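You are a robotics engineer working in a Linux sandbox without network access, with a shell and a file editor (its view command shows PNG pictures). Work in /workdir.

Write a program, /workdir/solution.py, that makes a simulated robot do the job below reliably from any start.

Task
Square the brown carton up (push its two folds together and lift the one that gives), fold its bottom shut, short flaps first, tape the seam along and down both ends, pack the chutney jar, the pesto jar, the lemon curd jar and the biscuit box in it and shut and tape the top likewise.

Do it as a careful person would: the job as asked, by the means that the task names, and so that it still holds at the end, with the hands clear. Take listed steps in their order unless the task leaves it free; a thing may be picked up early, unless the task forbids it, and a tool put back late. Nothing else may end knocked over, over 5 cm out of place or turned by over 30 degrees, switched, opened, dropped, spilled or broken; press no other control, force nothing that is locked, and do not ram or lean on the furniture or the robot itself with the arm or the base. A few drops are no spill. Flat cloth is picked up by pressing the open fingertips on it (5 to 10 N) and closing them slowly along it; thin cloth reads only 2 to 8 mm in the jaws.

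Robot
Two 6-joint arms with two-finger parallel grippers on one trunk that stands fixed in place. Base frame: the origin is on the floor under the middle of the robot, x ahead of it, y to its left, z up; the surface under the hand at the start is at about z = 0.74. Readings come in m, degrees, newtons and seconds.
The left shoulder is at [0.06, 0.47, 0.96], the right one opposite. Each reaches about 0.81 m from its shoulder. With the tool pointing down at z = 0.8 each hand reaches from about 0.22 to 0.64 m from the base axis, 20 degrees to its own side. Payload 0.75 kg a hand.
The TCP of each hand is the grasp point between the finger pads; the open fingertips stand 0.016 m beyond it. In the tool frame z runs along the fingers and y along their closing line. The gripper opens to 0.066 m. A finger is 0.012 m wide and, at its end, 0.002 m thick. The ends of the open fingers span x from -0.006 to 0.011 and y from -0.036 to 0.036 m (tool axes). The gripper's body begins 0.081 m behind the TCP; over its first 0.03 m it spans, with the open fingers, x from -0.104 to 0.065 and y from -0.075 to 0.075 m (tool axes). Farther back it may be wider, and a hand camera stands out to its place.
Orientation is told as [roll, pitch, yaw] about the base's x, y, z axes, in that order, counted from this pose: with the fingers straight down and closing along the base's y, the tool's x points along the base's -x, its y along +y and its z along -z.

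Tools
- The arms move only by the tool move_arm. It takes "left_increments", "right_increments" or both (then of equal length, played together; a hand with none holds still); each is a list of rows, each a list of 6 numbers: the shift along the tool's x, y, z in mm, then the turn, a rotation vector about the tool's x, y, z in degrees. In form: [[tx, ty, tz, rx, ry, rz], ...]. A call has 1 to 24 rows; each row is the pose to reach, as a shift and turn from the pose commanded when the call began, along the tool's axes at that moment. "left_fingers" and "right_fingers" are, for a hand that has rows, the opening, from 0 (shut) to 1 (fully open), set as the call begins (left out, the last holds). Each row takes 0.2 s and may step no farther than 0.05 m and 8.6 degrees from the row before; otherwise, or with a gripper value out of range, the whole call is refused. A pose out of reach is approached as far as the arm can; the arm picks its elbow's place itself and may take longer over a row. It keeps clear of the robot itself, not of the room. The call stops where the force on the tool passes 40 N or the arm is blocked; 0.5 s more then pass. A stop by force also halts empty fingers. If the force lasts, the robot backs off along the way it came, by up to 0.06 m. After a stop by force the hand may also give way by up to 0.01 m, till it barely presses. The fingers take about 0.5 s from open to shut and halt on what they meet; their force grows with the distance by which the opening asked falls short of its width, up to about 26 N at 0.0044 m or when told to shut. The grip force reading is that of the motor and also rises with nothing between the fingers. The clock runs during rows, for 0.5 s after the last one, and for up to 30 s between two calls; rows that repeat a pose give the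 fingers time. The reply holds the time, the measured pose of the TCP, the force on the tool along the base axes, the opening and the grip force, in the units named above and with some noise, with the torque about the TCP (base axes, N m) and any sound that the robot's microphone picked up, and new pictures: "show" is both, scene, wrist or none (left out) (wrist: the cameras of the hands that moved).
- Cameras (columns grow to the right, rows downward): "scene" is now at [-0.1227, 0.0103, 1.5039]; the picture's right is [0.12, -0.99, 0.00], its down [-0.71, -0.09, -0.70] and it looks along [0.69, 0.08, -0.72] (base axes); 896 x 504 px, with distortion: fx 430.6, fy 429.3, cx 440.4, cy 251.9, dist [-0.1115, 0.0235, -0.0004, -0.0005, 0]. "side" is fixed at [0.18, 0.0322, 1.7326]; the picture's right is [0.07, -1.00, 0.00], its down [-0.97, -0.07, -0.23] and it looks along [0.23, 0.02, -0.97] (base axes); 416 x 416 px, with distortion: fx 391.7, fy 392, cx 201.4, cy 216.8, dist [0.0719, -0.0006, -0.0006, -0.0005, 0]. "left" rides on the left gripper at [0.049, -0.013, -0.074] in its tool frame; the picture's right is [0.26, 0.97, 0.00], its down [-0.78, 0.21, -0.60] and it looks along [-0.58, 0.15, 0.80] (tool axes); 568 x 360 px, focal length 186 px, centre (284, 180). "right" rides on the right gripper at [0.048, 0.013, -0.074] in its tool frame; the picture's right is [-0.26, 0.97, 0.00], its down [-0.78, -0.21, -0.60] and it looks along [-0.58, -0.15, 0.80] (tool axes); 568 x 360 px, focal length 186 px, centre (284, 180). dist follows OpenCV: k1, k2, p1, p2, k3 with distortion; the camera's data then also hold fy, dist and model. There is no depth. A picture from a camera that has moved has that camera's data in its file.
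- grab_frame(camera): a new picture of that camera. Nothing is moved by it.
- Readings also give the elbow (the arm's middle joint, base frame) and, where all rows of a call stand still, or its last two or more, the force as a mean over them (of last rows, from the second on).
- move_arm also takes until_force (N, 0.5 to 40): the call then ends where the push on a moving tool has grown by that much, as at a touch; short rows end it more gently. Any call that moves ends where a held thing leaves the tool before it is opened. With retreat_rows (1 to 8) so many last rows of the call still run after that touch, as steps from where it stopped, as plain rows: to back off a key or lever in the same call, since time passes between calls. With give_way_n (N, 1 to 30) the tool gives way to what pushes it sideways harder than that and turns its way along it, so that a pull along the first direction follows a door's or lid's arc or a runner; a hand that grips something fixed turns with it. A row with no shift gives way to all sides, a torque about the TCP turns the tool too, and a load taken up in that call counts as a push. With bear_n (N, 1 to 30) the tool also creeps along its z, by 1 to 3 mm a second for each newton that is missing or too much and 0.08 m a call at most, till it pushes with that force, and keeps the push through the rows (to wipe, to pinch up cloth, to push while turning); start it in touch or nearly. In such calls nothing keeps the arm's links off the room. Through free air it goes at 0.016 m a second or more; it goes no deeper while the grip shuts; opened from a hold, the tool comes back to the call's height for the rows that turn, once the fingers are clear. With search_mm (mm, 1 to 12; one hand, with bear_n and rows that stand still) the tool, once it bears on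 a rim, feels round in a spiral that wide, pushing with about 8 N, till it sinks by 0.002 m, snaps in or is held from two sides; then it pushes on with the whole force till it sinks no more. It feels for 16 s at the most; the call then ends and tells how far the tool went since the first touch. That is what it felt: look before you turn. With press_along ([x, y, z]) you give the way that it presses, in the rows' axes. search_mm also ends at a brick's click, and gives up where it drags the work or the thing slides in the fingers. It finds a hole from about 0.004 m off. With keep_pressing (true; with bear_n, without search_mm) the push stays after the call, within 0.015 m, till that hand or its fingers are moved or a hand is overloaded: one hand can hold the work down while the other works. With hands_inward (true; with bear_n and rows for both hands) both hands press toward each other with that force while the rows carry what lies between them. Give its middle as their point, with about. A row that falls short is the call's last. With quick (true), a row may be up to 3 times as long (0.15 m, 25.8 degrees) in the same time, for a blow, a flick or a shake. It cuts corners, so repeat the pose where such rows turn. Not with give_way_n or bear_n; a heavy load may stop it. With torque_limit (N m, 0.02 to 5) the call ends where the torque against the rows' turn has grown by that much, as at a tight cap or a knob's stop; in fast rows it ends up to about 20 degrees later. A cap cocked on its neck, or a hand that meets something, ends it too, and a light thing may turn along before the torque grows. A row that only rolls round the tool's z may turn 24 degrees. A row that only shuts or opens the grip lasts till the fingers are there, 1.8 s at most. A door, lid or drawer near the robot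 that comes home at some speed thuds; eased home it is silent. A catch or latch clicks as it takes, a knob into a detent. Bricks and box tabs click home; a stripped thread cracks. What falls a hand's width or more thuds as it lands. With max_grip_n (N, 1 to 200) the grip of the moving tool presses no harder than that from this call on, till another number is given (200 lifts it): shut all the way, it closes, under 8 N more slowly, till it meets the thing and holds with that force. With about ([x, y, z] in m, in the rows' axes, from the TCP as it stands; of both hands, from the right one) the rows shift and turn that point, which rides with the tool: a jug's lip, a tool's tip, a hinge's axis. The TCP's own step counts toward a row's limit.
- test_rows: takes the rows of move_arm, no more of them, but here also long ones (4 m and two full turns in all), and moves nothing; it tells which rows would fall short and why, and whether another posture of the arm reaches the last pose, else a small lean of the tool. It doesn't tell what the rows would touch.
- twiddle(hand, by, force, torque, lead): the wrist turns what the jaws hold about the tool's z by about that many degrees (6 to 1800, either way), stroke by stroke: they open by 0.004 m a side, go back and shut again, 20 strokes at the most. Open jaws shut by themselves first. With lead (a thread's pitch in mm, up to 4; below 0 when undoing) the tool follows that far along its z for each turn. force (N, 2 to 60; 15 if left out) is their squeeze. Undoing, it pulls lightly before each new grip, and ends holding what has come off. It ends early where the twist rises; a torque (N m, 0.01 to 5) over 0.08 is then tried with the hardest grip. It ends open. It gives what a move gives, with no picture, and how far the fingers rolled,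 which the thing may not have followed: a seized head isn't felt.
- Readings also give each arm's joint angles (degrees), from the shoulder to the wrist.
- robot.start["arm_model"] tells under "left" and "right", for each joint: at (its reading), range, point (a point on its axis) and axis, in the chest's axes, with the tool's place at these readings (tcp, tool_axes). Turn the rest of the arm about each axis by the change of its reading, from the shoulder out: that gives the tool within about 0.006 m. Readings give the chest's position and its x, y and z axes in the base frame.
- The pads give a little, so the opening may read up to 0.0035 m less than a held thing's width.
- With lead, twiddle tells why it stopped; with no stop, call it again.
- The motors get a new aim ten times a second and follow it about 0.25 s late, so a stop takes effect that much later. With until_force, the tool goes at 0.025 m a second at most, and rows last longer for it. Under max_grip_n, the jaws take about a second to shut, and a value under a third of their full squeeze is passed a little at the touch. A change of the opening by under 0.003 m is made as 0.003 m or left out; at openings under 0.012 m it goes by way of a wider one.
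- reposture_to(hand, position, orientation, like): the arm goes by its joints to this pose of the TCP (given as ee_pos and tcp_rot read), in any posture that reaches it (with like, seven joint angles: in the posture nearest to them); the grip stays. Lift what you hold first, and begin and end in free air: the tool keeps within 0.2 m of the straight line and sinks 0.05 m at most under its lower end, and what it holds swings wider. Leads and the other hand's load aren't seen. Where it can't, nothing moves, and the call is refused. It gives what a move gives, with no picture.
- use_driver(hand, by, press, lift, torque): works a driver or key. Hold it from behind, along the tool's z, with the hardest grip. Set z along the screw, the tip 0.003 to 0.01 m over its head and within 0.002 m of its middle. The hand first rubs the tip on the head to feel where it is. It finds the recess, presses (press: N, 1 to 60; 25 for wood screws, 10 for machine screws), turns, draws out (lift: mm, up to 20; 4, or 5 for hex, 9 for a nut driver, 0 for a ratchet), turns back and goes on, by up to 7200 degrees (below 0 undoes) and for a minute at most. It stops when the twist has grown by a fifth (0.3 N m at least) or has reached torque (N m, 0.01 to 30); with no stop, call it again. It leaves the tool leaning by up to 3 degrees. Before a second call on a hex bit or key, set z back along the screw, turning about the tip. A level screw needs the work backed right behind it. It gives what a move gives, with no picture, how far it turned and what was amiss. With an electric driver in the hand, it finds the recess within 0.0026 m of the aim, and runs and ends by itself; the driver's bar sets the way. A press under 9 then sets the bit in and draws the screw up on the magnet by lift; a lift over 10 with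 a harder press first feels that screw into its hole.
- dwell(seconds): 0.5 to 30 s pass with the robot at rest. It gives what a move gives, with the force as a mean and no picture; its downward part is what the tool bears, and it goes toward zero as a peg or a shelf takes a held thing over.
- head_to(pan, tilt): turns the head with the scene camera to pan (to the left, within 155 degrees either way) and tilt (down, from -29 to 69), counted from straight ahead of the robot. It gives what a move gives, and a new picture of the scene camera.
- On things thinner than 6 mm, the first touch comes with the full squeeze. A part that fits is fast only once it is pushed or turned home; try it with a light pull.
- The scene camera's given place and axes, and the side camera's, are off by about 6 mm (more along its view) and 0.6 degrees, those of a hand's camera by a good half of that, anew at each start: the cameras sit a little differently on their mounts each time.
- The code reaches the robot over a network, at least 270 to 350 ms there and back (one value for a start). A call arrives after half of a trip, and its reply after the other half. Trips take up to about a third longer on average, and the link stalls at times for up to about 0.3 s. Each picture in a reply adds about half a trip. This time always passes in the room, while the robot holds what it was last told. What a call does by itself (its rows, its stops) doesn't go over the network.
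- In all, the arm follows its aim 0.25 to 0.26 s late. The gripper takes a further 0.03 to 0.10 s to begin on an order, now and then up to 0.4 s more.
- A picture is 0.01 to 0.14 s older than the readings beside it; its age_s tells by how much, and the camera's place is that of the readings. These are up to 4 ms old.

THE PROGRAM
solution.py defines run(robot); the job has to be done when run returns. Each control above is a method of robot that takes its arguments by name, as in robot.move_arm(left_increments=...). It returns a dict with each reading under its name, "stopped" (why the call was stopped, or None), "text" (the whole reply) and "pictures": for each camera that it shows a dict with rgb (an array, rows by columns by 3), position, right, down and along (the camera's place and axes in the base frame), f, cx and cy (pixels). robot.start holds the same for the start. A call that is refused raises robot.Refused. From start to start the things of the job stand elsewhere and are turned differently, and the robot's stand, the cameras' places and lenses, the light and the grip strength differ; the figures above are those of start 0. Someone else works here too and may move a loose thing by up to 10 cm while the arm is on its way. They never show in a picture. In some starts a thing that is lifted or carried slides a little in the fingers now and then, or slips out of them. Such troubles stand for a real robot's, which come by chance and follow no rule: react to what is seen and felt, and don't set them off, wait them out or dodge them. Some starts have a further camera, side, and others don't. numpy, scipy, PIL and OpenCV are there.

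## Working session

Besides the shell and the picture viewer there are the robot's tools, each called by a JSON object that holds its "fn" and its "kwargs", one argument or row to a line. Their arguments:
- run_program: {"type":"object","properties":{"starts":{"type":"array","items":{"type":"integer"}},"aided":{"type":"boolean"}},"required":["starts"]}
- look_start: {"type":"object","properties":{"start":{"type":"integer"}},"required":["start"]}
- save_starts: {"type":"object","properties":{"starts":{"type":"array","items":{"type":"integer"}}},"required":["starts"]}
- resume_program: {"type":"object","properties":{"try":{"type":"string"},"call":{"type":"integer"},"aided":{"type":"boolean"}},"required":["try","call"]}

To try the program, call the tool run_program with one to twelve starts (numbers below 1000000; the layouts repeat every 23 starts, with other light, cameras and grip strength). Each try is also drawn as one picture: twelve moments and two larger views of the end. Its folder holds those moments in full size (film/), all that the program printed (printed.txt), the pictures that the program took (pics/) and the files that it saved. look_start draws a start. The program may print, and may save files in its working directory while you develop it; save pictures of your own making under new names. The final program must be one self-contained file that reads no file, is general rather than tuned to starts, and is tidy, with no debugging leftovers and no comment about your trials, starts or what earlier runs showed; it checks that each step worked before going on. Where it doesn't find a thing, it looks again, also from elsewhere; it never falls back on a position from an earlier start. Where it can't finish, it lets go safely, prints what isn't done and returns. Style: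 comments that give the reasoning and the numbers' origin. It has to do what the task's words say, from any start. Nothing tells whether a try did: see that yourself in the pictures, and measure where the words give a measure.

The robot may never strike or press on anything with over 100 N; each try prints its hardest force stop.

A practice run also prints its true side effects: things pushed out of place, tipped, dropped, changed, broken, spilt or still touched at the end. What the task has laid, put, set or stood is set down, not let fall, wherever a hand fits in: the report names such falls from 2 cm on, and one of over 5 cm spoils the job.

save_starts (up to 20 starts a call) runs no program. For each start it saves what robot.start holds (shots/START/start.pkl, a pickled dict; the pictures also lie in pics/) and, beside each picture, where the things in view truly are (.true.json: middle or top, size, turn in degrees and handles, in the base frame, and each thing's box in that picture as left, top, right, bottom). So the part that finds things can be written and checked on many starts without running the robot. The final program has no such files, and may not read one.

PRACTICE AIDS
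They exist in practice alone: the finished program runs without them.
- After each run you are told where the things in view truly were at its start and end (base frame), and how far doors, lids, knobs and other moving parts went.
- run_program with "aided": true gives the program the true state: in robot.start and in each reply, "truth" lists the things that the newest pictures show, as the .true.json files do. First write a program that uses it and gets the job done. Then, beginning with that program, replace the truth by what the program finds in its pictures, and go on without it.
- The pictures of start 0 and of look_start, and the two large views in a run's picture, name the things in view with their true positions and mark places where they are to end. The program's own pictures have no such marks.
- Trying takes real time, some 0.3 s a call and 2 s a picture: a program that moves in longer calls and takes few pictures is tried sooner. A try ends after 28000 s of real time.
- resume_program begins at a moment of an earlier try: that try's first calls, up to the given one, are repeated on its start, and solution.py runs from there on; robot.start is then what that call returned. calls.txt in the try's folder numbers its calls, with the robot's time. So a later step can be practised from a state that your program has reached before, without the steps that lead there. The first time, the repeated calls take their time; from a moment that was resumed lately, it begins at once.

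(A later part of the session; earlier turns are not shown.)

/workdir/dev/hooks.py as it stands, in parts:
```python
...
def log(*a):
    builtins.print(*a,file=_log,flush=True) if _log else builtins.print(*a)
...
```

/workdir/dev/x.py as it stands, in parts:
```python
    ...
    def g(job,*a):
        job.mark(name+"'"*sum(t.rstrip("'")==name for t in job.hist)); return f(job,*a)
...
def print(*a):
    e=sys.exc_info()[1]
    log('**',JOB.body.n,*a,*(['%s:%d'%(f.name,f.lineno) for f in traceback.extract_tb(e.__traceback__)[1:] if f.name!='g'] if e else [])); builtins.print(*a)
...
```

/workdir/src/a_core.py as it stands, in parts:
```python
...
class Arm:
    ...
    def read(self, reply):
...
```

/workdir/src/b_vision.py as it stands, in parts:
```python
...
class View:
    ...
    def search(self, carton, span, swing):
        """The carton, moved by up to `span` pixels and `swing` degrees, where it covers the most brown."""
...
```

{"fn": "run_program", "kwargs": {
  "starts": [52,53,62,49,57,48,67,47],
  "aided": true
}}

```text
start 52: the program ran to its end; ended at 1698 s after 902 calls; force stops 5, the hardest at 40 N; side effects: none; picture: runs/111_start52/film.png
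truly, at the start (base frame, m): brown carton middle [0.491, -0.074, 0.742], turned -82.0 degrees; chutney jar middle [0.434, 0.15, 0.778], turned -102.0 degrees; brown carton inside top [0.447, -0.081, 0.818], turned -82.0 degrees; pesto jar middle [0.514, 0.145, 0.778], turned -93.0 degrees; lemon curd jar middle [0.594, 0.14, 0.778], turned -84.0 degrees; biscuit box middle [0.673, 0.135, 0.774], turned -94.0 degrees; brown carton left bottom flap middle [0.404, -0.062, 0.748], turned to 0.0 degrees (shut 90.0, open 0.0); brown carton front bottom flap middle [0.403, -0.087, 0.742], turned to 0.0 degrees (shut 90.0, open 0.0); brown carton left wall middle [0.488, -0.05, 0.748], turned to 2.0 degrees (shut 90.0, open 0.0); brown carton back bottom flap middle [0.425, -0.236, 0.751], turned to 0.0 degrees (shut 90.0, open 0.0); brown carton back wall middle [0.513, -0.223, 0.751], turned to 178.0 degrees (shut 90.0, open 0.0); pantry tray middle [0.562, 0.142, 0.746], turned -94.0 degrees; brown carton left top flap middle [0.572, -0.037, 0.748], turned to 0.0 degrees (shut 90.0, open 0.0); brown carton front top flap middle [0.579, -0.061, 0.742], turned to 0.0 degrees (shut 90.0, open 0.0); brown carton back top flap middle [0.601, -0.21, 0.751], turned to 0.0 degrees (shut 90.0, open 0.0); yellow napkin middle [0.521, 0.499, 0.742], its own corners [[0.7, 0.323, 0.74], [0.7, 0.677, 0.74], [0.34, 0.673, 0.74], [0.34, 0.324, 0.74]], 100% lying open
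truly, at the end (base frame, m): brown carton middle [0.375, 0.035, 0.792], turned -25.0 degrees; chutney jar middle [0.408, -0.052, 0.782], turned -136.0 degrees; pesto jar middle [0.345, -0.079, 0.781], turned 172.0 degrees; lemon curd jar middle [0.28, -0.048, 0.782], turned -180.0 degrees; biscuit box middle [0.344, -0.001, 0.776], turned -112.0 degrees; brown carton back top flap middle [0.329, -0.079, 0.866], turned to 52.8 degrees (shut 90.0, open 0.0); brown carton back wall middle [0.316, -0.107, 0.792], turned to 92.5 degrees (shut 90.0, open 0.0); brown carton front top flap middle [0.362, 0.008, 0.866], turned to 52.9 degrees (shut 90.0, open 0.0); brown carton left top flap middle [0.288, -0.008, 0.84], turned to 88.7 degrees (shut 90.0, open 0.0); brown carton right wall middle [0.438, -0.079, 0.792], turned to 87.5 degrees (shut 90.0, open 0.0); brown carton back bottom flap middle [0.332, -0.072, 0.742], turned to 90.0 degrees (shut 90.0, open 0.0); brown carton left wall middle [0.253, 0.007, 0.792], turned to 87.5 degrees (shut 90.0, open 0.0); brown carton left bottom flap middle [0.288, -0.008, 0.745], turned to 89.7 degrees (shut 90.0, open 0.0); brown carton front bottom flap middle [0.359, 0.001, 0.742], turned to 90.0 degrees (shut 90.0, open 0.0)
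truly, parts that move: brown carton left bottom flap turns from 90 (shut) to 0 (open) degrees: 0 at the start, -1.3 to 97.2 on the way, 89.7 at the end; brown carton front bottom flap turns from 90 (shut) to 0 (open) degrees: 0 at the start, -32.7 to 90.3 on the way, 90 at the end; brown carton left wall turns from 90 (shut) to 0 (open) degrees: 2 at the start, 2 to 135 on the way, 87.5 at the end; brown carton back bottom flap turns from 90 (shut) to 0 (open) degrees: 0 at the start, -15 to 90.3 on the way, 90 at the end; brown carton back wall turns from 90 (shut) to 0 (open) degrees: 178 at the start, 45 to 178 on the way, 92.5 at the end; brown carton left top flap turns from 90 (shut) to 0 (open) degrees: 0 at the start, -31.1 to 106.7 on the way, 88.7 at the end; brown carton front top flap turns from 90 (shut) to 0 (open) degrees: 0 at the start, -38.4 to 90.3 on the way, 52.9 at the end; brown carton back top flap turns from 90 (shut) to 0 (open) degrees: 0 at the start, -38 to 90.3 on the way, 52.8 at the end
While packing: a thing is no longer where it was.
While shutting and taping the top: stopped in row 1 (right hand): the force on the tool passed its limit at 40 N.
While shutting and taping the top: stopped in row 1 (right hand): the force on the tool passed its limit at 40 N.
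While shutting and taping the top: the tape does not take.
While shutting and taping the top: stopped in row 2 (right hand): the force on the tool passed its limit at 40 N.
NOT DONE shutting and taping the top

start 53: the program ran to its end; ended at 1317 s after 732 calls; force stops 0; side effects: none; picture: runs/111_start53/film.png
truly, at the start (base frame, m): brown carton middle [0.47, -0.186, 0.742], turned -85.0 degrees; chutney jar middle [0.46, 0.131, 0.778], turned -90.0 degrees; brown carton inside top [0.426, -0.19, 0.818], turned -85.0 degrees; pesto jar middle [0.539, 0.142, 0.778], turned -81.0 degrees; lemon curd jar middle [0.619, 0.154, 0.778], turned -72.0 degrees; biscuit box middle [0.698, 0.165, 0.774], turned -82.0 degrees; brown carton left bottom flap middle [0.384, -0.169, 0.748], turned to 0.0 degrees (shut 90.0, open 0.0); brown carton front bottom flap middle [0.382, -0.194, 0.742], turned to 0.0 degrees (shut 90.0, open 0.0); brown carton left wall middle [0.468, -0.161, 0.748], turned to 2.0 degrees (shut 90.0, open 0.0); brown carton back bottom flap middle [0.394, -0.343, 0.751], turned to 0.0 degrees (shut 90.0, open 0.0); brown carton left top flap middle [0.553, -0.154, 0.748], turned to 0.0 degrees (shut 90.0, open 0.0); brown carton front top flap middle [0.559, -0.179, 0.742], turned to 0.0 degrees (shut 90.0, open 0.0); brown carton back wall middle [0.483, -0.336, 0.751], turned to 178.0 degrees (shut 90.0, open 0.0); yellow napkin middle [0.521, 0.449, 0.742], its own corners [[0.7, 0.273, 0.74], [0.701, 0.626, 0.74], [0.34, 0.623, 0.74], [0.34, 0.274, 0.74]], 100% lying open; brown carton back top flap middle [0.571, -0.328, 0.751], turned to 0.0 degrees (shut 90.0, open 0.0)
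truly, at the end (base frame, m): brown carton middle [0.386, 0.034, 0.792], turned -23.0 degrees; chutney jar middle [0.423, -0.045, 0.782], turned -98.0 degrees; brown carton inside top [0.357, -0.037, 0.748], turned -23.0 degrees; pesto jar middle [0.364, -0.078, 0.781], turned -174.0 degrees; lemon curd jar middle [0.297, -0.049, 0.782], turned -168.0 degrees; biscuit box middle [0.358, 0.0, 0.777], turned -111.0 degrees; brown carton back top flap middle [0.348, -0.075, 0.843], turned to 90.2 degrees (shut 90.0, open 0.0); brown carton back wall middle [0.333, -0.11, 0.792], turned to 92.5 degrees (shut 90.0, open 0.0); brown carton right top flap middle [0.418, -0.064, 0.839], turned to 89.9 degrees (shut 90.0, open 0.0); brown carton left top flap middle [0.302, -0.012, 0.839], turned to 89.9 degrees (shut 90.0, open 0.0); brown carton front top flap middle [0.372, -0.001, 0.843], turned to 90.3 degrees (shut 90.0, open 0.0); brown carton back bottom flap middle [0.348, -0.075, 0.742], turned to 90.0 degrees (shut 90.0, open 0.0); brown carton left wall middle [0.266, 0.001, 0.792], turned to 87.5 degrees (shut 90.0, open 0.0); brown carton left bottom flap middle [0.302, -0.012, 0.745], turned to 89.7 degrees (shut 90.0, open 0.0); red tape gun middle [0.491, -0.497, 0.769], turned -1.0 degrees; brown carton front bottom flap middle [0.372, -0.001, 0.742], turned to 90.0 degrees (shut 90.0, open 0.0)
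truly, parts that move: brown carton left bottom flap turns from 90 (shut) to 0 (open) degrees: 0 at the start, -2.3 to 100.2 on the way, 89.7 at the end; brown carton front bottom flap turns from 90 (shut) to 0 (open) degrees: 0 at the start, -35.4 to 90.3 on the way, 90 at the end; brown carton left wall turns from 90 (shut) to 0 (open) degrees: 2 at the start, 2 to 135 on the way, 87.5 at the end; brown carton back bottom flap turns from 90 (shut) to 0 (open) degrees: 0 at the start, -15.4 to 90.3 on the way, 90 at the end; brown carton left top flap turns from 90 (shut) to 0 (open) degrees: 0 at the start, -31.2 to 107 on the way, 89.9 at the end; brown carton front top flap turns from 90 (shut) to 0 (open) degrees: 0 at the start, -42.4 to 90.3 on the way, 90.3 at the end; brown carton back wall turns from 90 (shut) to 0 (open) degrees: 178 at the start, 45 to 178 on the way, 92.5 at the end; brown carton back top flap turns from 90 (shut) to 0 (open) degrees: 0 at the start, -42.3 to 90.3 on the way, 90.2 at the end
While packing: a thing is no longer where it was.
ALL DONE

start 62: the program ran to its end; ended at 716 s after 423 calls; force stops 1, the hardest at 40 N; side effects: none; picture: runs/111_start62/film.png
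truly, at the start (base frame, m): chutney jar middle [0.663, 0.129, 0.778], turned 78.0 degrees; brown carton inside top [0.489, -0.097, 0.818], turned -125.0 degrees; pesto jar middle [0.583, 0.135, 0.778], turned 87.0 degrees; lemon curd jar middle [0.503, 0.141, 0.778], turned 96.0 degrees; biscuit box middle [0.423, 0.148, 0.774], turned 86.0 degrees; brown carton back bottom flap middle [0.367, -0.194, 0.751], turned to 0.0 degrees (shut 90.0, open 0.0); brown carton back wall middle [0.44, -0.245, 0.751], turned to 178.0 degrees (shut 90.0, open 0.0); brown carton front bottom flap middle [0.453, -0.071, 0.742], turned to 0.0 degrees (shut 90.0, open 0.0); brown carton left bottom flap middle [0.471, -0.053, 0.748], turned to 0.0 degrees (shut 90.0, open 0.0); pantry tray middle [0.535, 0.139, 0.746], turned 86.0 degrees; brown carton left wall middle [0.54, -0.102, 0.748], turned to 2.0 degrees (shut 90.0, open 0.0); brown carton back top flap middle [0.513, -0.296, 0.751], turned to 0.0 degrees (shut 90.0, open 0.0); brown carton front top flap middle [0.599, -0.173, 0.742], turned to 0.0 degrees (shut 90.0, open 0.0); brown carton left top flap middle [0.61, -0.15, 0.748], turned to 0.0 degrees (shut 90.0, open 0.0); red tape gun middle [0.487, -0.469, 0.769], turned 12.0 degrees; yellow napkin middle [0.521, 0.499, 0.742], its own corners [[0.7, 0.323, 0.74], [0.701, 0.676, 0.74], [0.34, 0.673, 0.74], [0.34, 0.324, 0.74]], 100% lying open
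truly, at the end (base frame, m): brown carton middle [0.383, -0.06, 0.866], turned 166.0 degrees; chutney jar middle [0.663, 0.129, 0.778], turned 78.0 degrees; brown carton inside top [0.365, -0.135, 0.911], turned 166.0 degrees; pesto jar middle [0.583, 0.135, 0.778], turned 87.0 degrees; lemon curd jar middle [0.503, 0.141, 0.778], turned 96.0 degrees; biscuit box middle [0.423, 0.148, 0.774], turned 86.0 degrees; brown carton back bottom flap middle [0.351, -0.179, 0.94], turned to 52.4 degrees (shut 90.0, open 0.0); brown carton right bottom flap middle [0.301, -0.12, 0.915], turned to 87.9 degrees (shut 90.0, open 0.0); brown carton back wall middle [0.343, -0.209, 0.866], turned to 91.1 degrees (shut 90.0, open 0.0); brown carton left bottom flap middle [0.425, -0.149, 0.915], turned to 87.9 degrees (shut 90.0, open 0.0); brown carton front bottom flap middle [0.376, -0.089, 0.94], turned to 52.3 degrees (shut 90.0, open 0.0); brown carton right wall middle [0.265, -0.11, 0.866], turned to 88.9 degrees (shut 90.0, open 0.0); brown carton left wall middle [0.462, -0.159, 0.866], turned to 88.9 degrees (shut 90.0, open 0.0); brown carton back top flap middle [0.344, -0.204, 0.778], turned to 6.0 degrees (shut 90.0, open 0.0); brown carton left top flap middle [0.462, -0.159, 0.781], turned to -0.0 degrees (shut 90.0, open 0.0); brown carton front top flap middle [0.384, -0.059, 0.778], turned to -1.7 degrees (shut 90.0, open 0.0)
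truly, parts that move: brown carton back bottom flap turns from 90 (shut) to 0 (open) degrees: 0 at the start, -15.4 to 90.3 on the way, 52.4 at the end; brown carton back wall turns from 90 (shut) to 0 (open) degrees: 178 at the start, 45 to 178 on the way, 91.1 at the end; brown carton front bottom flap turns from 90 (shut) to 0 (open) degrees: 0 at the start, -33.7 to 90.3 on the way, 52.3 at the end; brown carton left bottom flap turns from 90 (shut) to 0 (open) degrees: 0 at the start, -1 to 100.4 on the way, 87.9 at the end; brown carton left wall turns from 90 (shut) to 0 (open) degrees: 2 at the start, 2 to 135 on the way, 88.9 at the end; brown carton back top flap turns from 90 (shut) to 0 (open) degrees: 0 at the start, -1.1 to 15.1 on the way, 6 at the end; brown carton front top flap turns from 90 (shut) to 0 (open) degrees: 0 at the start, -7.7 to 3.8 on the way, -1.7 at the end; brown carton left top flap turns from 90 (shut) to 0 (open) degrees: 0 at the start, -1.4 to 0 on the way, -0 at the end
While shutting and taping the bottom: the left flap jams, and the carton slides.
While shutting and taping the bottom: stopped in row 6 (left hand): the force on the tool passed its limit at 40 N.
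While shutting and taping the bottom: a long flap does not lie flat.
While shutting and taping the bottom: the tape does not take.
NOT DONE shutting and taping the bottom

start 49: the program ran to its end; ended at 1323 s after 739 calls; force stops 0; side effects: none; picture: runs/111_start49/film.png
truly, at the start (base frame, m): brown carton middle [0.434, -0.184, 0.742], turned -57.0 degrees; chutney jar middle [0.54, 0.04, 0.778], turned 55.0 degrees; brown carton inside top [0.397, -0.209, 0.818], turned -57.0 degrees; pesto jar middle [0.469, 0.077, 0.778], turned 64.0 degrees; lemon curd jar middle [0.397, 0.113, 0.778], turned 73.0 degrees; biscuit box middle [0.326, 0.15, 0.774], turned 63.0 degrees; brown carton left bottom flap middle [0.349, -0.21, 0.748], turned to 0.0 degrees (shut 90.0, open 0.0); brown carton left wall middle [0.421, -0.163, 0.748], turned to 2.0 degrees (shut 90.0, open 0.0); pantry tray middle [0.426, 0.099, 0.746], turned 63.0 degrees; brown carton front bottom flap middle [0.36, -0.233, 0.742], turned to 0.0 degrees (shut 90.0, open 0.0); brown carton left top flap middle [0.492, -0.117, 0.748], turned to 0.0 degrees (shut 90.0, open 0.0); brown carton front top flap middle [0.509, -0.136, 0.742], turned to 0.0 degrees (shut 90.0, open 0.0); brown carton back bottom flap middle [0.442, -0.358, 0.751], turned to 0.0 degrees (shut 90.0, open 0.0); brown carton back wall middle [0.516, -0.31, 0.751], turned to 178.0 degrees (shut 90.0, open 0.0); brown carton back top flap middle [0.591, -0.261, 0.751], turned to 0.0 degrees (shut 90.0, open 0.0)
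truly, at the end (base frame, m): brown carton middle [0.363, 0.017, 0.792], turned -22.0 degrees; chutney jar middle [0.273, -0.063, 0.782], turned 12.0 degrees; pesto jar middle [0.34, -0.095, 0.781], turned 31.0 degrees; lemon curd jar middle [0.4, -0.066, 0.782], turned 97.0 degrees; biscuit box middle [0.333, -0.019, 0.776], turned 70.0 degrees; brown carton back top flap middle [0.326, -0.093, 0.843], turned to 90.2 degrees (shut 90.0, open 0.0); brown carton back wall middle [0.311, -0.128, 0.792], turned to 92.6 degrees (shut 90.0, open 0.0); brown carton right top flap middle [0.396, -0.081, 0.839], turned to 90.0 degrees (shut 90.0, open 0.0); brown carton left top flap middle [0.279, -0.03, 0.839], turned to 90.0 degrees (shut 90.0, open 0.0); brown carton front top flap middle [0.349, -0.019, 0.843], turned to 90.3 degrees (shut 90.0, open 0.0); brown carton right wall middle [0.431, -0.094, 0.792], turned to 87.4 degrees (shut 90.0, open 0.0); brown carton back bottom flap middle [0.326, -0.093, 0.742], turned to 90.0 degrees (shut 90.0, open 0.0); brown carton left wall middle [0.243, -0.018, 0.792], turned to 87.4 degrees (shut 90.0, open 0.0); pantry tray middle [0.426, 0.099, 0.746], turned 63.0 degrees; brown carton left bottom flap middle [0.279, -0.03, 0.745], turned to 89.7 degrees (shut 90.0, open 0.0); yellow napkin middle [0.471, 0.449, 0.742], its own corners [[0.65, 0.273, 0.74], [0.651, 0.626, 0.74], [0.29, 0.623, 0.74], [0.29, 0.274, 0.74]], 100% lying open
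truly, parts that move: brown carton left bottom flap turns from 90 (shut) to 0 (open) degrees: 0 at the start, -1.4 to 96.8 on the way, 89.7 at the end; brown carton left wall turns from 90 (shut) to 0 (open) degrees: 2 at the start, 2 to 135 on the way, 87.4 at the end; brown carton front bottom flap turns from 90 (shut) to 0 (open) degrees: 0 at the start, -33.5 to 90.3 on the way, 90 at the end; brown carton left top flap turns from 90 (shut) to 0 (open) degrees: 0 at the start, -31.2 to 107.7 on the way, 90 at the end; brown carton front top flap turns from 90 (shut) to 0 (open) degrees: 0 at the start, -46.1 to 90.3 on the way, 90.3 at the end; brown carton back bottom flap turns from 90 (shut) to 0 (open) degrees: 0 at the start, -13.9 to 90.3 on the way, 90 at the end; brown carton back wall turns from 90 (shut) to 0 (open) degrees: 178 at the start, 45 to 178 on the way, 92.6 at the end; brown carton back top flap turns from 90 (shut) to 0 (open) degrees: 0 at the start, -45.2 to 90.3 on the way, 90.2 at the end
ALL DONE

start 57: the program ran to its end; ended at 349 s after 198 calls; force stops 0; side effects: none; picture: runs/111_start57/film.png
truly, at the start (base frame, m): brown carton middle [0.383, -0.242, 0.742], turned -79.0 degrees; chutney jar middle [0.519, 0.029, 0.778], turned 49.0 degrees; brown carton inside top [0.339, -0.25, 0.818], turned -79.0 degrees; pesto jar middle [0.452, 0.073, 0.778], turned 58.0 degrees; lemon curd jar middle [0.385, 0.117, 0.778], turned 67.0 degrees; biscuit box middle [0.319, 0.161, 0.774], turned 57.0 degrees; pantry tray middle [0.412, 0.1, 0.746], turned 57.0 degrees; brown carton back wall middle [0.41, -0.389, 0.751], turned to 178.0 degrees (shut 90.0, open 0.0); brown carton back top flap middle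 [0.498, -0.373, 0.751], turned to 0.0 degrees (shut 90.0, open 0.0); brown carton back bottom flap middle [0.323, -0.406, 0.751], turned to 0.0 degrees (shut 90.0, open 0.0); brown carton left wall middle [0.378, -0.217, 0.748], turned to 2.0 degrees (shut 90.0, open 0.0); brown carton front top flap middle [0.47, -0.226, 0.742], turned to 0.0 degrees (shut 90.0, open 0.0); brown carton left top flap middle [0.462, -0.202, 0.748], turned to 0.0 degrees (shut 90.0, open 0.0); brown carton front bottom flap middle [0.296, -0.258, 0.742], turned to 0.0 degrees (shut 90.0, open 0.0); brown carton left bottom flap middle [0.295, -0.233, 0.748], turned to 0.0 degrees (shut 90.0, open 0.0); red tape gun middle [0.468, -0.591, 0.769], turned 21.0 degrees
truly, at the end (base frame, m): brown carton middle [0.384, -0.147, 0.742], turned -77.0 degrees; chutney jar middle [0.519, 0.029, 0.778], turned 49.0 degrees; brown carton inside top [0.341, -0.157, 0.818], turned -77.0 degrees; pesto jar middle [0.452, 0.073, 0.778], turned 58.0 degrees; lemon curd jar middle [0.385, 0.117, 0.778], turned 67.0 degrees; biscuit box middle [0.319, 0.161, 0.774], turned 57.0 degrees; brown carton back bottom flap middle [0.327, -0.296, 0.816], turned to 0.0 degrees (shut 90.0, open 0.0); brown carton back wall middle [0.413, -0.277, 0.816], turned to 152.0 degrees (shut 90.0, open 0.0); brown carton right bottom flap middle [0.338, -0.329, 0.777], turned to 0.0 degrees (shut 90.0, open 0.0); brown carton left bottom flap middle [0.294, -0.132, 0.78], turned to 0.4 degrees (shut 90.0, open 0.0); brown carton back top flap middle [0.5, -0.257, 0.816], turned to 0.0 degrees (shut 90.0, open 0.0); brown carton left wall middle [0.377, -0.114, 0.781], turned to 28.0 degrees (shut 90.0, open 0.0);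 brown carton front bottom flap middle [0.297, -0.167, 0.742], turned to 0.0 degrees (shut 90.0, open 0.0); brown carton left top flap middle [0.459, -0.095, 0.781], turned to 0.2 degrees (shut 90.0, open 0.0); pantry tray middle [0.412, 0.1, 0.746], turned 57.0 degrees; yellow napkin middle [0.421, 0.449, 0.742], its own corners [[0.6, 0.273, 0.74], [0.601, 0.626, 0.74], [0.24, 0.623, 0.74], [0.24, 0.274, 0.74]], 100% lying open
truly, parts that move: brown carton back wall turns from 90 (shut) to 0 (open) degrees: 178 at the start, 96.2 to 178 on the way, 152 at the end; brown carton back top flap turns from 90 (shut) to 0 (open) degrees: 0 at the start, 0 to 0 on the way, 0 at the end; brown carton back bottom flap turns from 90 (shut) to 0 (open) degrees: 0 at the start, 0 to 0 on the way, 0 at the end; brown carton left wall turns from 90 (shut) to 0 (open) degrees: 2 at the start, 2 to 83.8 on the way, 28 at the end; brown carton front top flap turns from 90 (shut) to 0 (open) degrees: 0 at the start, 0 to 0 on the way, 0 at the end; brown carton left top flap turns from 90 (shut) to 0 (open) degrees: 0 at the start, 0 to 0.2 on the way, 0.2 at the end; brown carton front bottom flap turns from 90 (shut) to 0 (open) degrees: 0 at the start, -0.1 to 0 on the way, 0 at the end; brown carton left bottom flap turns from 90 (shut) to 0 (open) degrees: 0 at the start, 0 to 0.4 on the way, 0.4 at the end
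While squaring the carton up: out of reach.
While squaring the carton up: out of reach.
While squaring the carton up: out of reach.
While squaring the carton up: out of reach.
NOT DONE squaring the carton up

start 48: the program ran to its end; ended at 836 s after 506 calls; force stops 0; side effects: none; picture: runs/111_start48/film.png
truly, at the start (base frame, m): brown carton middle [0.429, -0.182, 0.742], turned -73.0 degrees; chutney jar middle [0.392, 0.156, 0.778], turned -81.0 degrees; brown carton inside top [0.386, -0.195, 0.818], turned -73.0 degrees; pesto jar middle [0.468, 0.179, 0.778], turned -72.0 degrees; lemon curd jar middle [0.545, 0.202, 0.778], turned -63.0 degrees; biscuit box middle [0.622, 0.225, 0.774], turned -73.0 degrees; brown carton left bottom flap middle [0.34, -0.183, 0.748], turned to 0.0 degrees (shut 90.0, open 0.0); brown carton front bottom flap middle [0.344, -0.208, 0.742], turned to 0.0 degrees (shut 90.0, open 0.0); brown carton left wall middle [0.421, -0.158, 0.748], turned to 2.0 degrees (shut 90.0, open 0.0); brown carton left top flap middle [0.502, -0.132, 0.748], turned to 0.0 degrees (shut 90.0, open 0.0); brown carton front top flap middle [0.513, -0.155, 0.742], turned to 0.0 degrees (shut 90.0, open 0.0); brown carton back bottom flap middle [0.389, -0.351, 0.751], turned to 0.0 degrees (shut 90.0, open 0.0); brown carton back wall middle [0.473, -0.325, 0.751], turned to 178.0 degrees (shut 90.0, open 0.0); brown carton back top flap middle [0.558, -0.298, 0.751], turned to 0.0 degrees (shut 90.0, open 0.0); yellow napkin middle [0.471, 0.499, 0.742], its own corners [[0.65, 0.323, 0.74], [0.651, 0.676, 0.74], [0.29, 0.673, 0.74], [0.29, 0.324, 0.74]], 100% lying open
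truly, at the end (base frame, m): brown carton middle [0.348, 0.0, 0.866], turned 165.0 degrees; chutney jar middle [0.392, 0.157, 0.778], turned -81.0 degrees; brown carton inside top [0.328, -0.074, 0.911], turned 165.0 degrees; pesto jar middle [0.468, 0.18, 0.778], turned -72.0 degrees; lemon curd jar middle [0.545, 0.202, 0.778], turned -63.0 degrees; biscuit box middle [0.622, 0.225, 0.774], turned -73.0 degrees; brown carton back bottom flap middle [0.31, -0.118, 0.94], turned to 52.7 degrees (shut 90.0, open 0.0); brown carton back wall middle [0.302, -0.147, 0.866], turned to 92.3 degrees (shut 90.0, open 0.0); brown carton left bottom flap middle [0.387, -0.089, 0.914], turned to 88.7 degrees (shut 90.0, open 0.0); brown carton right bottom flap middle [0.263, -0.058, 0.914], turned to 88.7 degrees (shut 90.0, open 0.0); brown carton front bottom flap middle [0.34, -0.03, 0.94], turned to 52.7 degrees (shut 90.0, open 0.0); brown carton left wall middle [0.423, -0.1, 0.866], turned to 87.7 degrees (shut 90.0, open 0.0); brown carton right wall middle [0.227, -0.047, 0.866], turned to 87.7 degrees (shut 90.0, open 0.0); brown carton back top flap middle [0.303, -0.146, 0.778], turned to 1.0 degrees (shut 90.0, open 0.0); brown carton left top flap middle [0.424, -0.101, 0.782], turned to -1.0 degrees (shut 90.0, open 0.0); brown carton front top flap middle [0.348, -0.001, 0.778], turned to 1.4 degrees (shut 90.0, open 0.0)
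truly, parts that move: brown carton left bottom flap turns from 90 (shut) to 0 (open) degrees: 0 at the start, -0.5 to 97.6 on the way, 88.7 at the end; brown carton front bottom flap turns from 90 (shut) to 0 (open) degrees: 0 at the start, -34 to 90.3 on the way, 52.7 at the end; brown carton left wall turns from 90 (shut) to 0 (open) degrees: 2 at the start, 2 to 135 on the way, 87.7 at the end; brown carton left top flap turns from 90 (shut) to 0 (open) degrees: 0 at the start, -1.2 to 0 on the way, -1 at the end; brown carton front top flap turns from 90 (shut) to 0 (open) degrees: 0 at the start, -2.5 to 4.7 on the way, 1.4 at the end; brown carton back bottom flap turns from 90 (shut) to 0 (open) degrees: 0 at the start, -12.7 to 90.3 on the way, 52.7 at the end; brown carton back wall turns from 90 (shut) to 0 (open) degrees: 178 at the start, 45 to 178 on the way, 92.3 at the end; brown carton back top flap turns from 90 (shut) to 0 (open) degrees: 0 at the start, -0.9 to 4.7 on the way, 1 at the end
While shutting and taping the bottom: the tape does not take.
While shutting and taping the bottom: the tape gun is nowhere to be seen.
While shutting and taping the bottom: the tape gun is nowhere to be seen.
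While shutting and taping the bottom: the tape gun is nowhere to be seen.
NOT DONE shutting and taping the bottom

start 67: the program ran to its end; ended at 1486 s after 814 calls; force stops 0; side effects: none; picture: runs/111_start67/film.png
truly, at the start (base frame, m): brown carton middle [0.404, -0.084, 0.742], turned -58.0 degrees; chutney jar middle [0.587, 0.192, 0.778], turned 78.0 degrees; brown carton inside top [0.366, -0.108, 0.818], turned -58.0 degrees; pesto jar middle [0.507, 0.197, 0.778], turned 87.0 degrees; lemon curd jar middle [0.427, 0.202, 0.778], turned 96.0 degrees; biscuit box middle [0.347, 0.208, 0.774], turned 86.0 degrees; pantry tray middle [0.459, 0.2, 0.746], turned 86.0 degrees; brown carton left bottom flap middle [0.319, -0.108, 0.748], turned to 0.0 degrees (shut 90.0, open 0.0); brown carton front bottom flap middle [0.329, -0.131, 0.742], turned to 0.0 degrees (shut 90.0, open 0.0); brown carton left wall middle [0.39, -0.062, 0.748], turned to 2.0 degrees (shut 90.0, open 0.0); brown carton left top flap middle [0.462, -0.017, 0.748], turned to 0.0 degrees (shut 90.0, open 0.0); brown carton front top flap middle [0.479, -0.036, 0.742], turned to 0.0 degrees (shut 90.0, open 0.0); brown carton back bottom flap middle [0.41, -0.258, 0.751], turned to 0.0 degrees (shut 90.0, open 0.0); brown carton back wall middle [0.484, -0.21, 0.751], turned to 178.0 degrees (shut 90.0, open 0.0); brown carton back top flap middle [0.559, -0.162, 0.751], turned to 0.0 degrees (shut 90.0, open 0.0); yellow napkin middle [0.471, 0.549, 0.742], its own corners [[0.65, 0.373, 0.74], [0.651, 0.726, 0.74], [0.29, 0.723, 0.74], [0.29, 0.374, 0.74]], 100% lying open
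truly, at the end (base frame, m): chutney jar middle [0.284, -0.068, 0.782], turned -19.0 degrees; brown carton inside top [0.346, -0.054, 0.748], turned -22.0 degrees; pesto jar middle [0.354, -0.094, 0.781], turned -11.0 degrees; lemon curd jar middle [0.412, -0.062, 0.782], turned 65.0 degrees; biscuit box middle [0.345, -0.02, 0.776], turned 71.0 degrees; brown carton back top flap middle [0.338, -0.092, 0.843], turned to 90.2 degrees (shut 90.0, open 0.0); brown carton back wall middle [0.324, -0.127, 0.792], turned to 92.5 degrees (shut 90.0, open 0.0); brown carton right top flap middle [0.408, -0.08, 0.839], turned to 90.0 degrees (shut 90.0, open 0.0); brown carton left top flap middle [0.29, -0.03, 0.839], turned to 90.0 degrees (shut 90.0, open 0.0); brown carton front top flap middle [0.36, -0.018, 0.843], turned to 90.3 degrees (shut 90.0, open 0.0); brown carton back bottom flap middle [0.338, -0.092, 0.742], turned to 90.0 degrees (shut 90.0, open 0.0); brown carton left wall middle [0.254, -0.017, 0.792], turned to 87.5 degrees (shut 90.0, open 0.0); pantry tray middle [0.459, 0.2, 0.746], turned 86.0 degrees; brown carton left bottom flap middle [0.29, -0.03, 0.745], turned to 89.7 degrees (shut 90.0, open 0.0); brown carton front bottom flap middle [0.36, -0.018, 0.742], turned to 90.0 degrees (shut 90.0, open 0.0); red tape gun middle [0.531, -0.437, 0.769], turned 24.0 degrees
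truly, parts that move: brown carton left bottom flap turns from 90 (shut) to 0 (open) degrees: 0 at the start, -1.4 to 99.3 on the way, 89.7 at the end; brown carton front bottom flap turns from 90 (shut) to 0 (open) degrees: 0 at the start, -31 to 90.3 on the way, 90 at the end; brown carton left wall turns from 90 (shut) to 0 (open) degrees: 2 at the start, 2 to 135 on the way, 87.5 at the end; brown carton left top flap turns from 90 (shut) to 0 (open) degrees: 0 at the start, -30.9 to 104.7 on the way, 90 at the end; brown carton front top flap turns from 90 (shut) to 0 (open) degrees: 0 at the start, -52.4 to 90.3 on the way, 90.3 at the end; brown carton back bottom flap turns from 90 (shut) to 0 (open) degrees: 0 at the start, -14.4 to 90.3 on the way, 90 at the end; brown carton back wall turns from 90 (shut) to 0 (open) degrees: 178 at the start, 45 to 178 on the way, 92.5 at the end; brown carton back top flap turns from 90 (shut) to 0 (open) degrees: 0 at the start, -54.7 to 90.4 on the way, 90.2 at the end
While shutting and taping the bottom: the tape does not take.
ALL DONE

start 47: the program ran to its end; ended at 1053 s after 562 calls; force stops 0; side effects: none; picture: runs/111_start47/film.png
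truly, at the start (base frame, m): brown carton middle [0.42, -0.156, 0.742], turned -81.0 degrees; chutney jar middle [0.479, 0.147, 0.778], turned -77.0 degrees; brown carton inside top [0.376, -0.163, 0.818], turned -81.0 degrees; pesto jar middle [0.554, 0.175, 0.778], turned -68.0 degrees; lemon curd jar middle [0.629, 0.203, 0.778], turned -59.0 degrees; biscuit box middle [0.704, 0.231, 0.774], turned -69.0 degrees; brown carton left bottom flap middle [0.332, -0.145, 0.748], turned to 0.0 degrees (shut 90.0, open 0.0); brown carton front bottom flap middle [0.333, -0.171, 0.742], turned to 0.0 degrees (shut 90.0, open 0.0); brown carton left wall middle [0.416, -0.131, 0.748], turned to 2.0 degrees (shut 90.0, open 0.0); brown carton left top flap middle [0.5, -0.117, 0.748], turned to 0.0 degrees (shut 90.0, open 0.0); brown carton front top flap middle [0.508, -0.142, 0.742], turned to 0.0 degrees (shut 90.0, open 0.0); brown carton back bottom flap middle [0.357, -0.319, 0.751], turned to 0.0 degrees (shut 90.0, open 0.0); brown carton back wall middle [0.445, -0.304, 0.751], turned to 178.0 degrees (shut 90.0, open 0.0); brown carton back top flap middle [0.533, -0.289, 0.751], turned to 0.0 degrees (shut 90.0, open 0.0); yellow napkin middle [0.471, 0.499, 0.742], its own corners [[0.65, 0.323, 0.74], [0.651, 0.676, 0.74], [0.29, 0.673, 0.74], [0.29, 0.324, 0.74]], 100% lying open
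truly, at the end (base frame, m): brown carton middle [0.37, 0.022, 0.792], turned -20.0 degrees; chutney jar middle [0.409, -0.06, 0.782], turned -108.0 degrees; brown carton inside top [0.343, -0.05, 0.748], turned -20.0 degrees; pesto jar middle [0.35, -0.093, 0.781], turned -163.0 degrees; lemon curd jar middle [0.28, -0.071, 0.782], turned -159.0 degrees; biscuit box middle [0.704, 0.231, 0.774], turned -69.0 degrees; brown carton back top flap middle [0.317, -0.138, 0.878], turned to -22.7 degrees (shut 90.0, open 0.0); brown carton right top flap middle [0.455, -0.091, 0.875], turned to -22.0 degrees (shut 90.0, open 0.0); brown carton front top flap middle [0.375, 0.035, 0.878], turned to -22.2 degrees (shut 90.0, open 0.0); brown carton back wall middle [0.322, -0.124, 0.792], turned to 92.5 degrees (shut 90.0, open 0.0); brown carton left top flap middle [0.237, -0.011, 0.874], turned to -22.4 degrees (shut 90.0, open 0.0); brown carton right wall middle [0.441, -0.087, 0.792], turned to 87.5 degrees (shut 90.0, open 0.0); brown carton back bottom flap middle [0.335, -0.089, 0.742], turned to 90.0 degrees (shut 90.0, open 0.0); brown carton left wall middle [0.25, -0.016, 0.792], turned to 87.5 degrees (shut 90.0, open 0.0); brown carton left bottom flap middle [0.287, -0.028, 0.745], turned to 89.7 degrees (shut 90.0, open 0.0); brown carton front bottom flap middle [0.356, -0.014, 0.742], turned to 90.0 degrees (shut 90.0, open 0.0)
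truly, parts that move: brown carton left bottom flap turns from 90 (shut) to 0 (open) degrees: 0 at the start, -1.8 to 97.2 on the way, 89.7 at the end; brown carton front bottom flap turns from 90 (shut) to 0 (open) degrees: 0 at the start, -33.6 to 90.3 on the way, 90 at the end; brown carton left wall turns from 90 (shut) to 0 (open) degrees: 2 at the start, 2 to 135 on the way, 87.5 at the end; brown carton left top flap turns from 90 (shut) to 0 (open) degrees: 0 at the start, -30.9 to 0.3 on the way, -22.4 at the end; brown carton front top flap turns from 90 (shut) to 0 (open) degrees: 0 at the start, -45.3 to 5 on the way, -22.2 at the end; brown carton back bottom flap turns from 90 (shut) to 0 (open) degrees: 0 at the start, -16 to 90.3 on the way, 90 at the end; brown carton back wall turns from 90 (shut) to 0 (open) degrees: 178 at the start, 45 to 178 on the way, 92.5 at the end; brown carton back top flap turns from 90 (shut) to 0 (open) degrees: 0 at the start, -46.1 to 6.8 on the way, -22.7 at the end
While packing: a thing is no longer where it was.
While packing: a thing is no longer where it was.
While packing: a thing is no longer where it was.
While packing: a thing is no longer where it was.
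NOT DONE packing
```

```bash
cd /workdir; for s in 52 62 57 48 67 47 53; do echo "-- $s"; grep -E "^(\*\*|STOPPED|== lay_tape)" runs/111_start$s/log.txt | sed -E 's/While [a-z ]+: //; s/the force on the tool passed its limit at//; s/\(the readings are from after the//' | cut -c1-150 | head -14; done; grep -h " seat " runs/111*/log.txt | cut -c1-90
```

```text
-- 52
== lay_tape call 268 t 487
** 502 a thing is no longer where it was. pack:2096 pack_next:2087 take_thing:1998
== lay_tape' call 635 t 1185
STOPPED 644 stopped in row 1 (right hand):  40 N  lay_tape:1752
** 645 stopped in row 1 (right hand):  40 N. seal:1823 lay_tape:1752 place:336 settle:331 send:320
STOPPED 646 stopped in row 4 (right hand):  40 N  let_go:2117
== lay_tape'' call 718 t 1352
STOPPED 727 stopped in row 1 (right hand):  40 N  lay_tape:1752
** 728 stopped in row 1 (right hand):  40 N. seal:1823 lay_tape:1752 place:336 settle:331 send:320
STOPPED 729 stopped in row 4 (right hand):  40 N  let_go:2117
== lay_tape''' call 801 t 1518
** 849 the tape does not take. seal:1823 lay_tape:1766
STOPPED 894 stopped in row 2 (right hand):  40 N  fold_right_flap:1577
** 894 stopped in row 2 (right hand):  40 N. seal:1823 fold_flaps:1621 fold_right_flap:1577 push_flap:1522 move:294 send:320
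-- 62
** 243 the left flap jams, and the carton slides. seal:1823 fold_flaps:1620 fold_left_flap:1555
STOPPED 259 stopped in row 6 (left hand):  40 N   hold_seam:1603
** 259 stopped in row 6 (left hand):  40 N. seal:1823 fold_flaps:1622 hold_seam:1603 move:294 send:320
** 277 a long flap does not lie flat. seal:1823 fold_flaps:1622 hold_seam:1608 check_shut:1531
== lay_tape call 360 t 610
** 410 the tape does not take. seal:1823 lay_tape:1766
** 421 NOT DONE shutting and taping the bottom
-- 57
** 151 out of reach. square_up:1366 lift_tube:1268 place:335 move:294 send:320
** 164 out of reach. square_up:1366 lift_tube:1268 place:335 move:294 send:320
** 177 out of reach. square_up:1366 lift_tube:1268 place:335 move:294 send:320
** 190 out of reach. square_up:1366 lift_tube:1268 place:335 move:294 send:320
** 196 NOT DONE squaring the carton up
-- 48
== lay_tape call 285 t 494
** 329 the tape does not take. seal:1823 lay_tape:1766
** 386 the tape gun is nowhere to be seen. seal:1823 take_gun:2294 take_gun:1662 seek_gun:925 seek:913
** 443 the tape gun is nowhere to be seen. seal:1823 take_gun:2294 take_gun:1662 seek_gun:925 seek:913
** 500 the tape gun is nowhere to be seen. seal:1823 take_gun:2294 take_gun:1662 seek_gun:925 seek:913
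** 504 NOT DONE shutting and taping the bottom
-- 67
== lay_tape call 286 t 508
** 330 the tape does not take. seal:1823 lay_tape:1766
== lay_tape' call 369 t 663
== lay_tape'' call 713 t 1304
** 812 ALL DONE
-- 47
== lay_tape call 276 t 495
** 511 a thing is no longer where it was. pack:2096 pack_next:2087 take_thing:1998
** 526 a thing is no longer where it was. pack:2096 pack_next:2087 take_thing:1998
** 541 a thing is no longer where it was. pack:2096 pack_next:2087 take_thing:1998
** 556 a thing is no longer where it was. pack:2096 pack_next:2087 take_thing:1998
** 560 NOT DONE packing
-- 53
== lay_tape call 271 t 476
** 504 a thing is no longer where it was. pack:2096 pack_next:2087 take_thing:1998
== lay_tape' call 637 t 1145
** 730 ALL DONE
#275 gun hi 45 42 42 tool(4 6 -9) seat 51.8 -10.7 gap 21.8
#279 seat 55.3 dz -22 2 112 112 tool(-3 5 -21) seat 51.8 -10.7
#284 gun hi 45 45 44 tool(2 -3 1) seat 49.1 -10.8 gap 21.7
#289 seat 49.0 dz 0 112 112 112 tool(-4 6 0) seat 48.8 -10.7
#302 gun phi 43 44 44 tool(4 1 6) seat 47.9 -10.9 gap 21.9
#307 seat 48.7 dz 1 12 112 112 tool(-3 6 -0) seat 48.8 -11.0
#643 gun i 46 45 44 tool(5 -1 -5) seat 50.6 -10.9 gap 21.6
#648 seat 51.3 dz -8 13 112 112 tool(-2 4 -8) seat 50.7 -10.3
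#267 gun hi 53 51 51 tool(7 0 -6) seat 51.1 -10.7 gap 21.6
#272 seat 52.4 dz -12 12 112 112 tool(2 3 -12) seat 50.5 -10.4
#634 gun  52 49 49 tool(6 -1 -11) seat 52.0 -10.4 gap 21.6
#639 seat 53.9 dz -17 13 112 112 tool(1 3 -18) seat 51.8 -10.3
#717 gun i 51 49 48 tool(5 1 -11) seat 52.0 -10.9 gap 21.6
#722 seat 53.6 dz -16 13 112 112 tool(-1 2 -17) seat 51.6 -9.7
#800 gun i 49 48 47 tool(7 -0 -6) seat 50.6 -10.5 gap 21.6
#805 seat 52.4 dz -12 12 112 112 tool(2 3 -12) seat 50.6 -10.3
#270 gun hi 46 44 44 tool(2 3 -5) seat 50.6 -10.6 gap 21.7
#275 seat 51.6 dz -9 3 112 112 tool(-4 4 -10) seat 49.9 -10.0
#636 gun phi 44 44 43 tool(5 1 1) seat 49.3 -10.7 gap 21.7
#641 seat 50.1 dz -4 113 112 112 tool(-1 4 -4) seat 49.0 -9.9
#359 gun i 46 45 45 tool(5 -6 -8) seat 50.3 -10.5 gap 21.6
#366 seat 51.9 dz -10 113 112 112 tool(0 7 -7) seat 50.8 -10.1
#285 gun i 53 52 51 tool(5 -4 -5) seat 50.8 -10.2 gap 21.7
#290 seat 53.0 dz -14 2 112 112 tool(-3 7 -12) seat 50.3 -10.6
#368 gun i 53 52 51 tool(7 -4 -2) seat 50.6 -10.6 gap 21.7
#373 seat 52.7 dz -13  112 112 tool(-3 10 -12) seat 50.0 -10.6
#712 gun i 53 52 51 tool(4 -5 -6) seat 51.0 -10.2 gap 21.7
#717 seat 53.3 dz -15 3 112 112 tool(-3 6 -14) seat 51.3 -10.6
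```

```bash
cd /workdir; cat > TT <<'E'
#!/bin/bash
# TT run from to : compact tape trace with sounds
python3 - "$@" <<'P'
import sys,re
run,a,b=sys.argv[1],int(sys.argv[2]),int(sys.argv[3])
heard={int(m[1]):m[2] for m in re.finditer(r'\[(\d+)\] heard: ([^\n]*)',open('/workdir/runs/%s/log.txt'%run).read())}
L=open('/workdir/runs/%s/trace.txt'%run).read().split('\n')
for i,l in enumerate(L):
    if not l or l[0]==' ': continue
    n=int(l.split()[0])
    if not a<=n<=b or ' r(' not in l: continue
    t=L[i+1] if L[i+1].startswith(' ') else ''
    m=re.search(r'T \((\d+ -?\d+) \d+\) yaw (-?\d+).*roller(\(.*?\)) read(\(.*?\)) goal(\(.*?\)) phi (\S+)',t)
    r=l[l.index(' r('):]
    print(n,l.split()[1].split(':')[1][-2:],re.search(r'F\(.*?\) g[\d.]+',r)[0],'lz',re.search(r'lag\(\S+ \S+ (\S+)\)',r)[1],'C %s %s T%s R%s G%s p%s'%m.groups() if m else r[:20],heard.get(n,'').replace('rip','r').replace(', ',''))
P
E
chmod +x TT; ./TT 111_start48 290 329; ./TT 111_start67 300 330
```

```text
290 51 F(-8 -2 -4) g21.7 lz 4 C 375 -80 158 T(-151 1 -44) R(-144 2 -45) G(-145 -0 -40) p120 
292 52 F(17 2 -4) g21.7 lz 7 C 375 -80 158 T(-139 2 -49) R(-132 2 -48) G(-132 -0 -40) p120 
294 52 F(13 1 -6) g21.7 lz 3 C 375 -80 158 T(-139 1 -43) R(-131 1 -43) G(-132 -0 -40) p120 
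296 55 F(17 2 -5) g21.7 lz 2 C 375 -80 158 T(-134 2 -41) R(-128 1 -42) G(-128 -0 -40) p120 
298 57 F(18 0 -4) g22.1 lz 2 C 375 -80 158 T(-115 0 -47) R(-104 -0 -43) G(-112 -0 -40) p119 
300 55 F(-13 -2 -4) g22.1 lz -1 C 375 -80 158 T(-142 3 -43) R(-130 2 -39) G(-128 -0 -40) p118 
302 57 F(17 0 -4) g22.9 lz 3 C 375 -80 158 T(-115 -1 -52) R(-95 -2 -41) G(-112 -0 -40) p117 r
304 55 F(-14 -1 -6) g21.9 lz 2 C 375 -80 158 T(-138 9 -29) R(-130 3 -25) G(-128 -0 -23) p119 
306 57 F(13 1 -6) g22.3 lz 4 C 374 -80 158 T(-116 4 -34) R(-102 -1 -26) G(-113 -1 -23) p118 
308 55 F(-14 -1 -5) g22.1 lz 2 C 375 -80 158 T(-140 9 -31) R(-129 2 -25) G(-128 -0 -23) p118 
310 57 F(18 -0 -5) g22.6 lz 5 C 374 -80 158 T(-115 5 -37) R(-98 -0 -26) G(-113 -1 -23) p117 r
312 55 F(-13 -1 -7) g21.7 lz 3 C 375 -80 158 T(-138 14 -13) R(-129 3 -6) G(-128 -0 -3) p119 
314 57 F(18 0 -2) g22.3 lz 6 C 374 -80 158 T(-116 6 -19) R(-103 -2 -9) G(-113 -1 -3) p118 
316 55 F(-13 -2 -6) g22.1 lz 3 C 375 -80 158 T(-139 13 -14) R(-129 4 -6) G(-128 -0 -3) p119 
318 57 F(18 0 -3) g22.5 lz 6 C 374 -80 158 T(-116 6 -20) R(-100 -3 -8) G(-113 -1 -3) p117 r
320 60 F(-13 -2 -6) g21.9 lz 3 C 374 -80 158 T(-134 15 -14) R(-126 3 -6) G(-126 -1 -3) p119 
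322 61 F(4 1 -6) g21.7 lz 27 C 374 -80 158 T(-114 15 1) R(-106 2 5) G(-93 -1 22) p98 
324 61 F(-0 -2 -8) g21.7 lz 4 C 375 -80 158 T(-98 12 17) R(-89 -0 18) G(-92 -0 22) p84 
326 63 F(9 4 5) g21.7 lz -2 C 375 -80 158 T(-104 18 9) R(-98 2 10) G(-90 -0 8) p83 
328 64 F(4 -3 -3) g27.8 lz 10 C 374 -81 158 T(-113 37 -13) R(-49 13 -8) G(-5 -2 7) p79 
301 55 F(-11 -2 -6) g21.8 lz -1 C 369 -84 159 T(-141 3 -41) R(-130 2 -38) G(-128 -0 -40) p116 
303 57 F(17 0 -5) g22.3 lz 4 C 369 -84 159 T(-115 -0 -52) R(-99 -1 -42) G(-112 -0 -40) p115 r
305 55 F(-10 -1 -5) g21.8 lz 1 C 369 -84 159 T(-142 7 -29) R(-132 3 -24) G(-128 -0 -23) p115 
307 57 F(17 0 -5) g21.8 lz 5 C 369 -84 159 T(-115 5 -35) R(-103 -0 -27) G(-112 -0 -23) p116 r
309 55 F(-10 -1 -6) g21.8 lz 2 C 369 -84 159 T(-139 8 -10) R(-129 4 -5) G(-128 -0 -3) p116 
311 57 F(17 0 -4) g22.0 lz 7 C 369 -84 159 T(-115 5 -18) R(-102 -0 -10) G(-112 -0 -3) p115 
313 55 F(-10 -2 -6) g21.8 lz 2 C 369 -84 159 T(-139 11 -12) R(-129 4 -5) G(-128 -0 -3) p116 
315 57 F(17 -0 -4) g22.3 lz 7 C 369 -84 159 T(-116 6 -21) R(-99 1 -9) G(-112 -0 -3) p114 
317 55 F(-8 -1 -5) g21.8 lz 3 C 369 -84 159 T(-141 12 -15) R(-131 5 -6) G(-128 -0 -3) p115 
319 57 F(19 -1 -4) g22.5 lz 8 C 369 -84 159 T(-115 9 -23) R(-97 1 -8) G(-112 -0 -3) p114 
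321 60 F(-9 -1 -6) g21.8 lz 4 C 369 -84 159 T(-138 14 -16) R(-129 5 -7) G(-125 -0 -3) p116 
323 61 F(4 0 -8) g21.8 lz 21 C 369 -84 159 T(-113 10 4) R(-105 -1 9) G(-92 -0 22) p95 
325 61 F(-8 -6 -9) g21.7 lz 3 C 369 -84 159 T(-96 12 16) R(-90 1 19) G(-92 -0 22) p84 r
327 63 F(6 3 10) g21.7 lz -9 C 369 -84 159 T(-96 11 14) R(-93 -1 17) G(-90 -0 8) p84 
329 64 F(0 -1 7) g22.1 lz -2 C 369 -84 159 T(3 21 15) R(-5 -1 11) G(-5 -0 8) p105 snap
```

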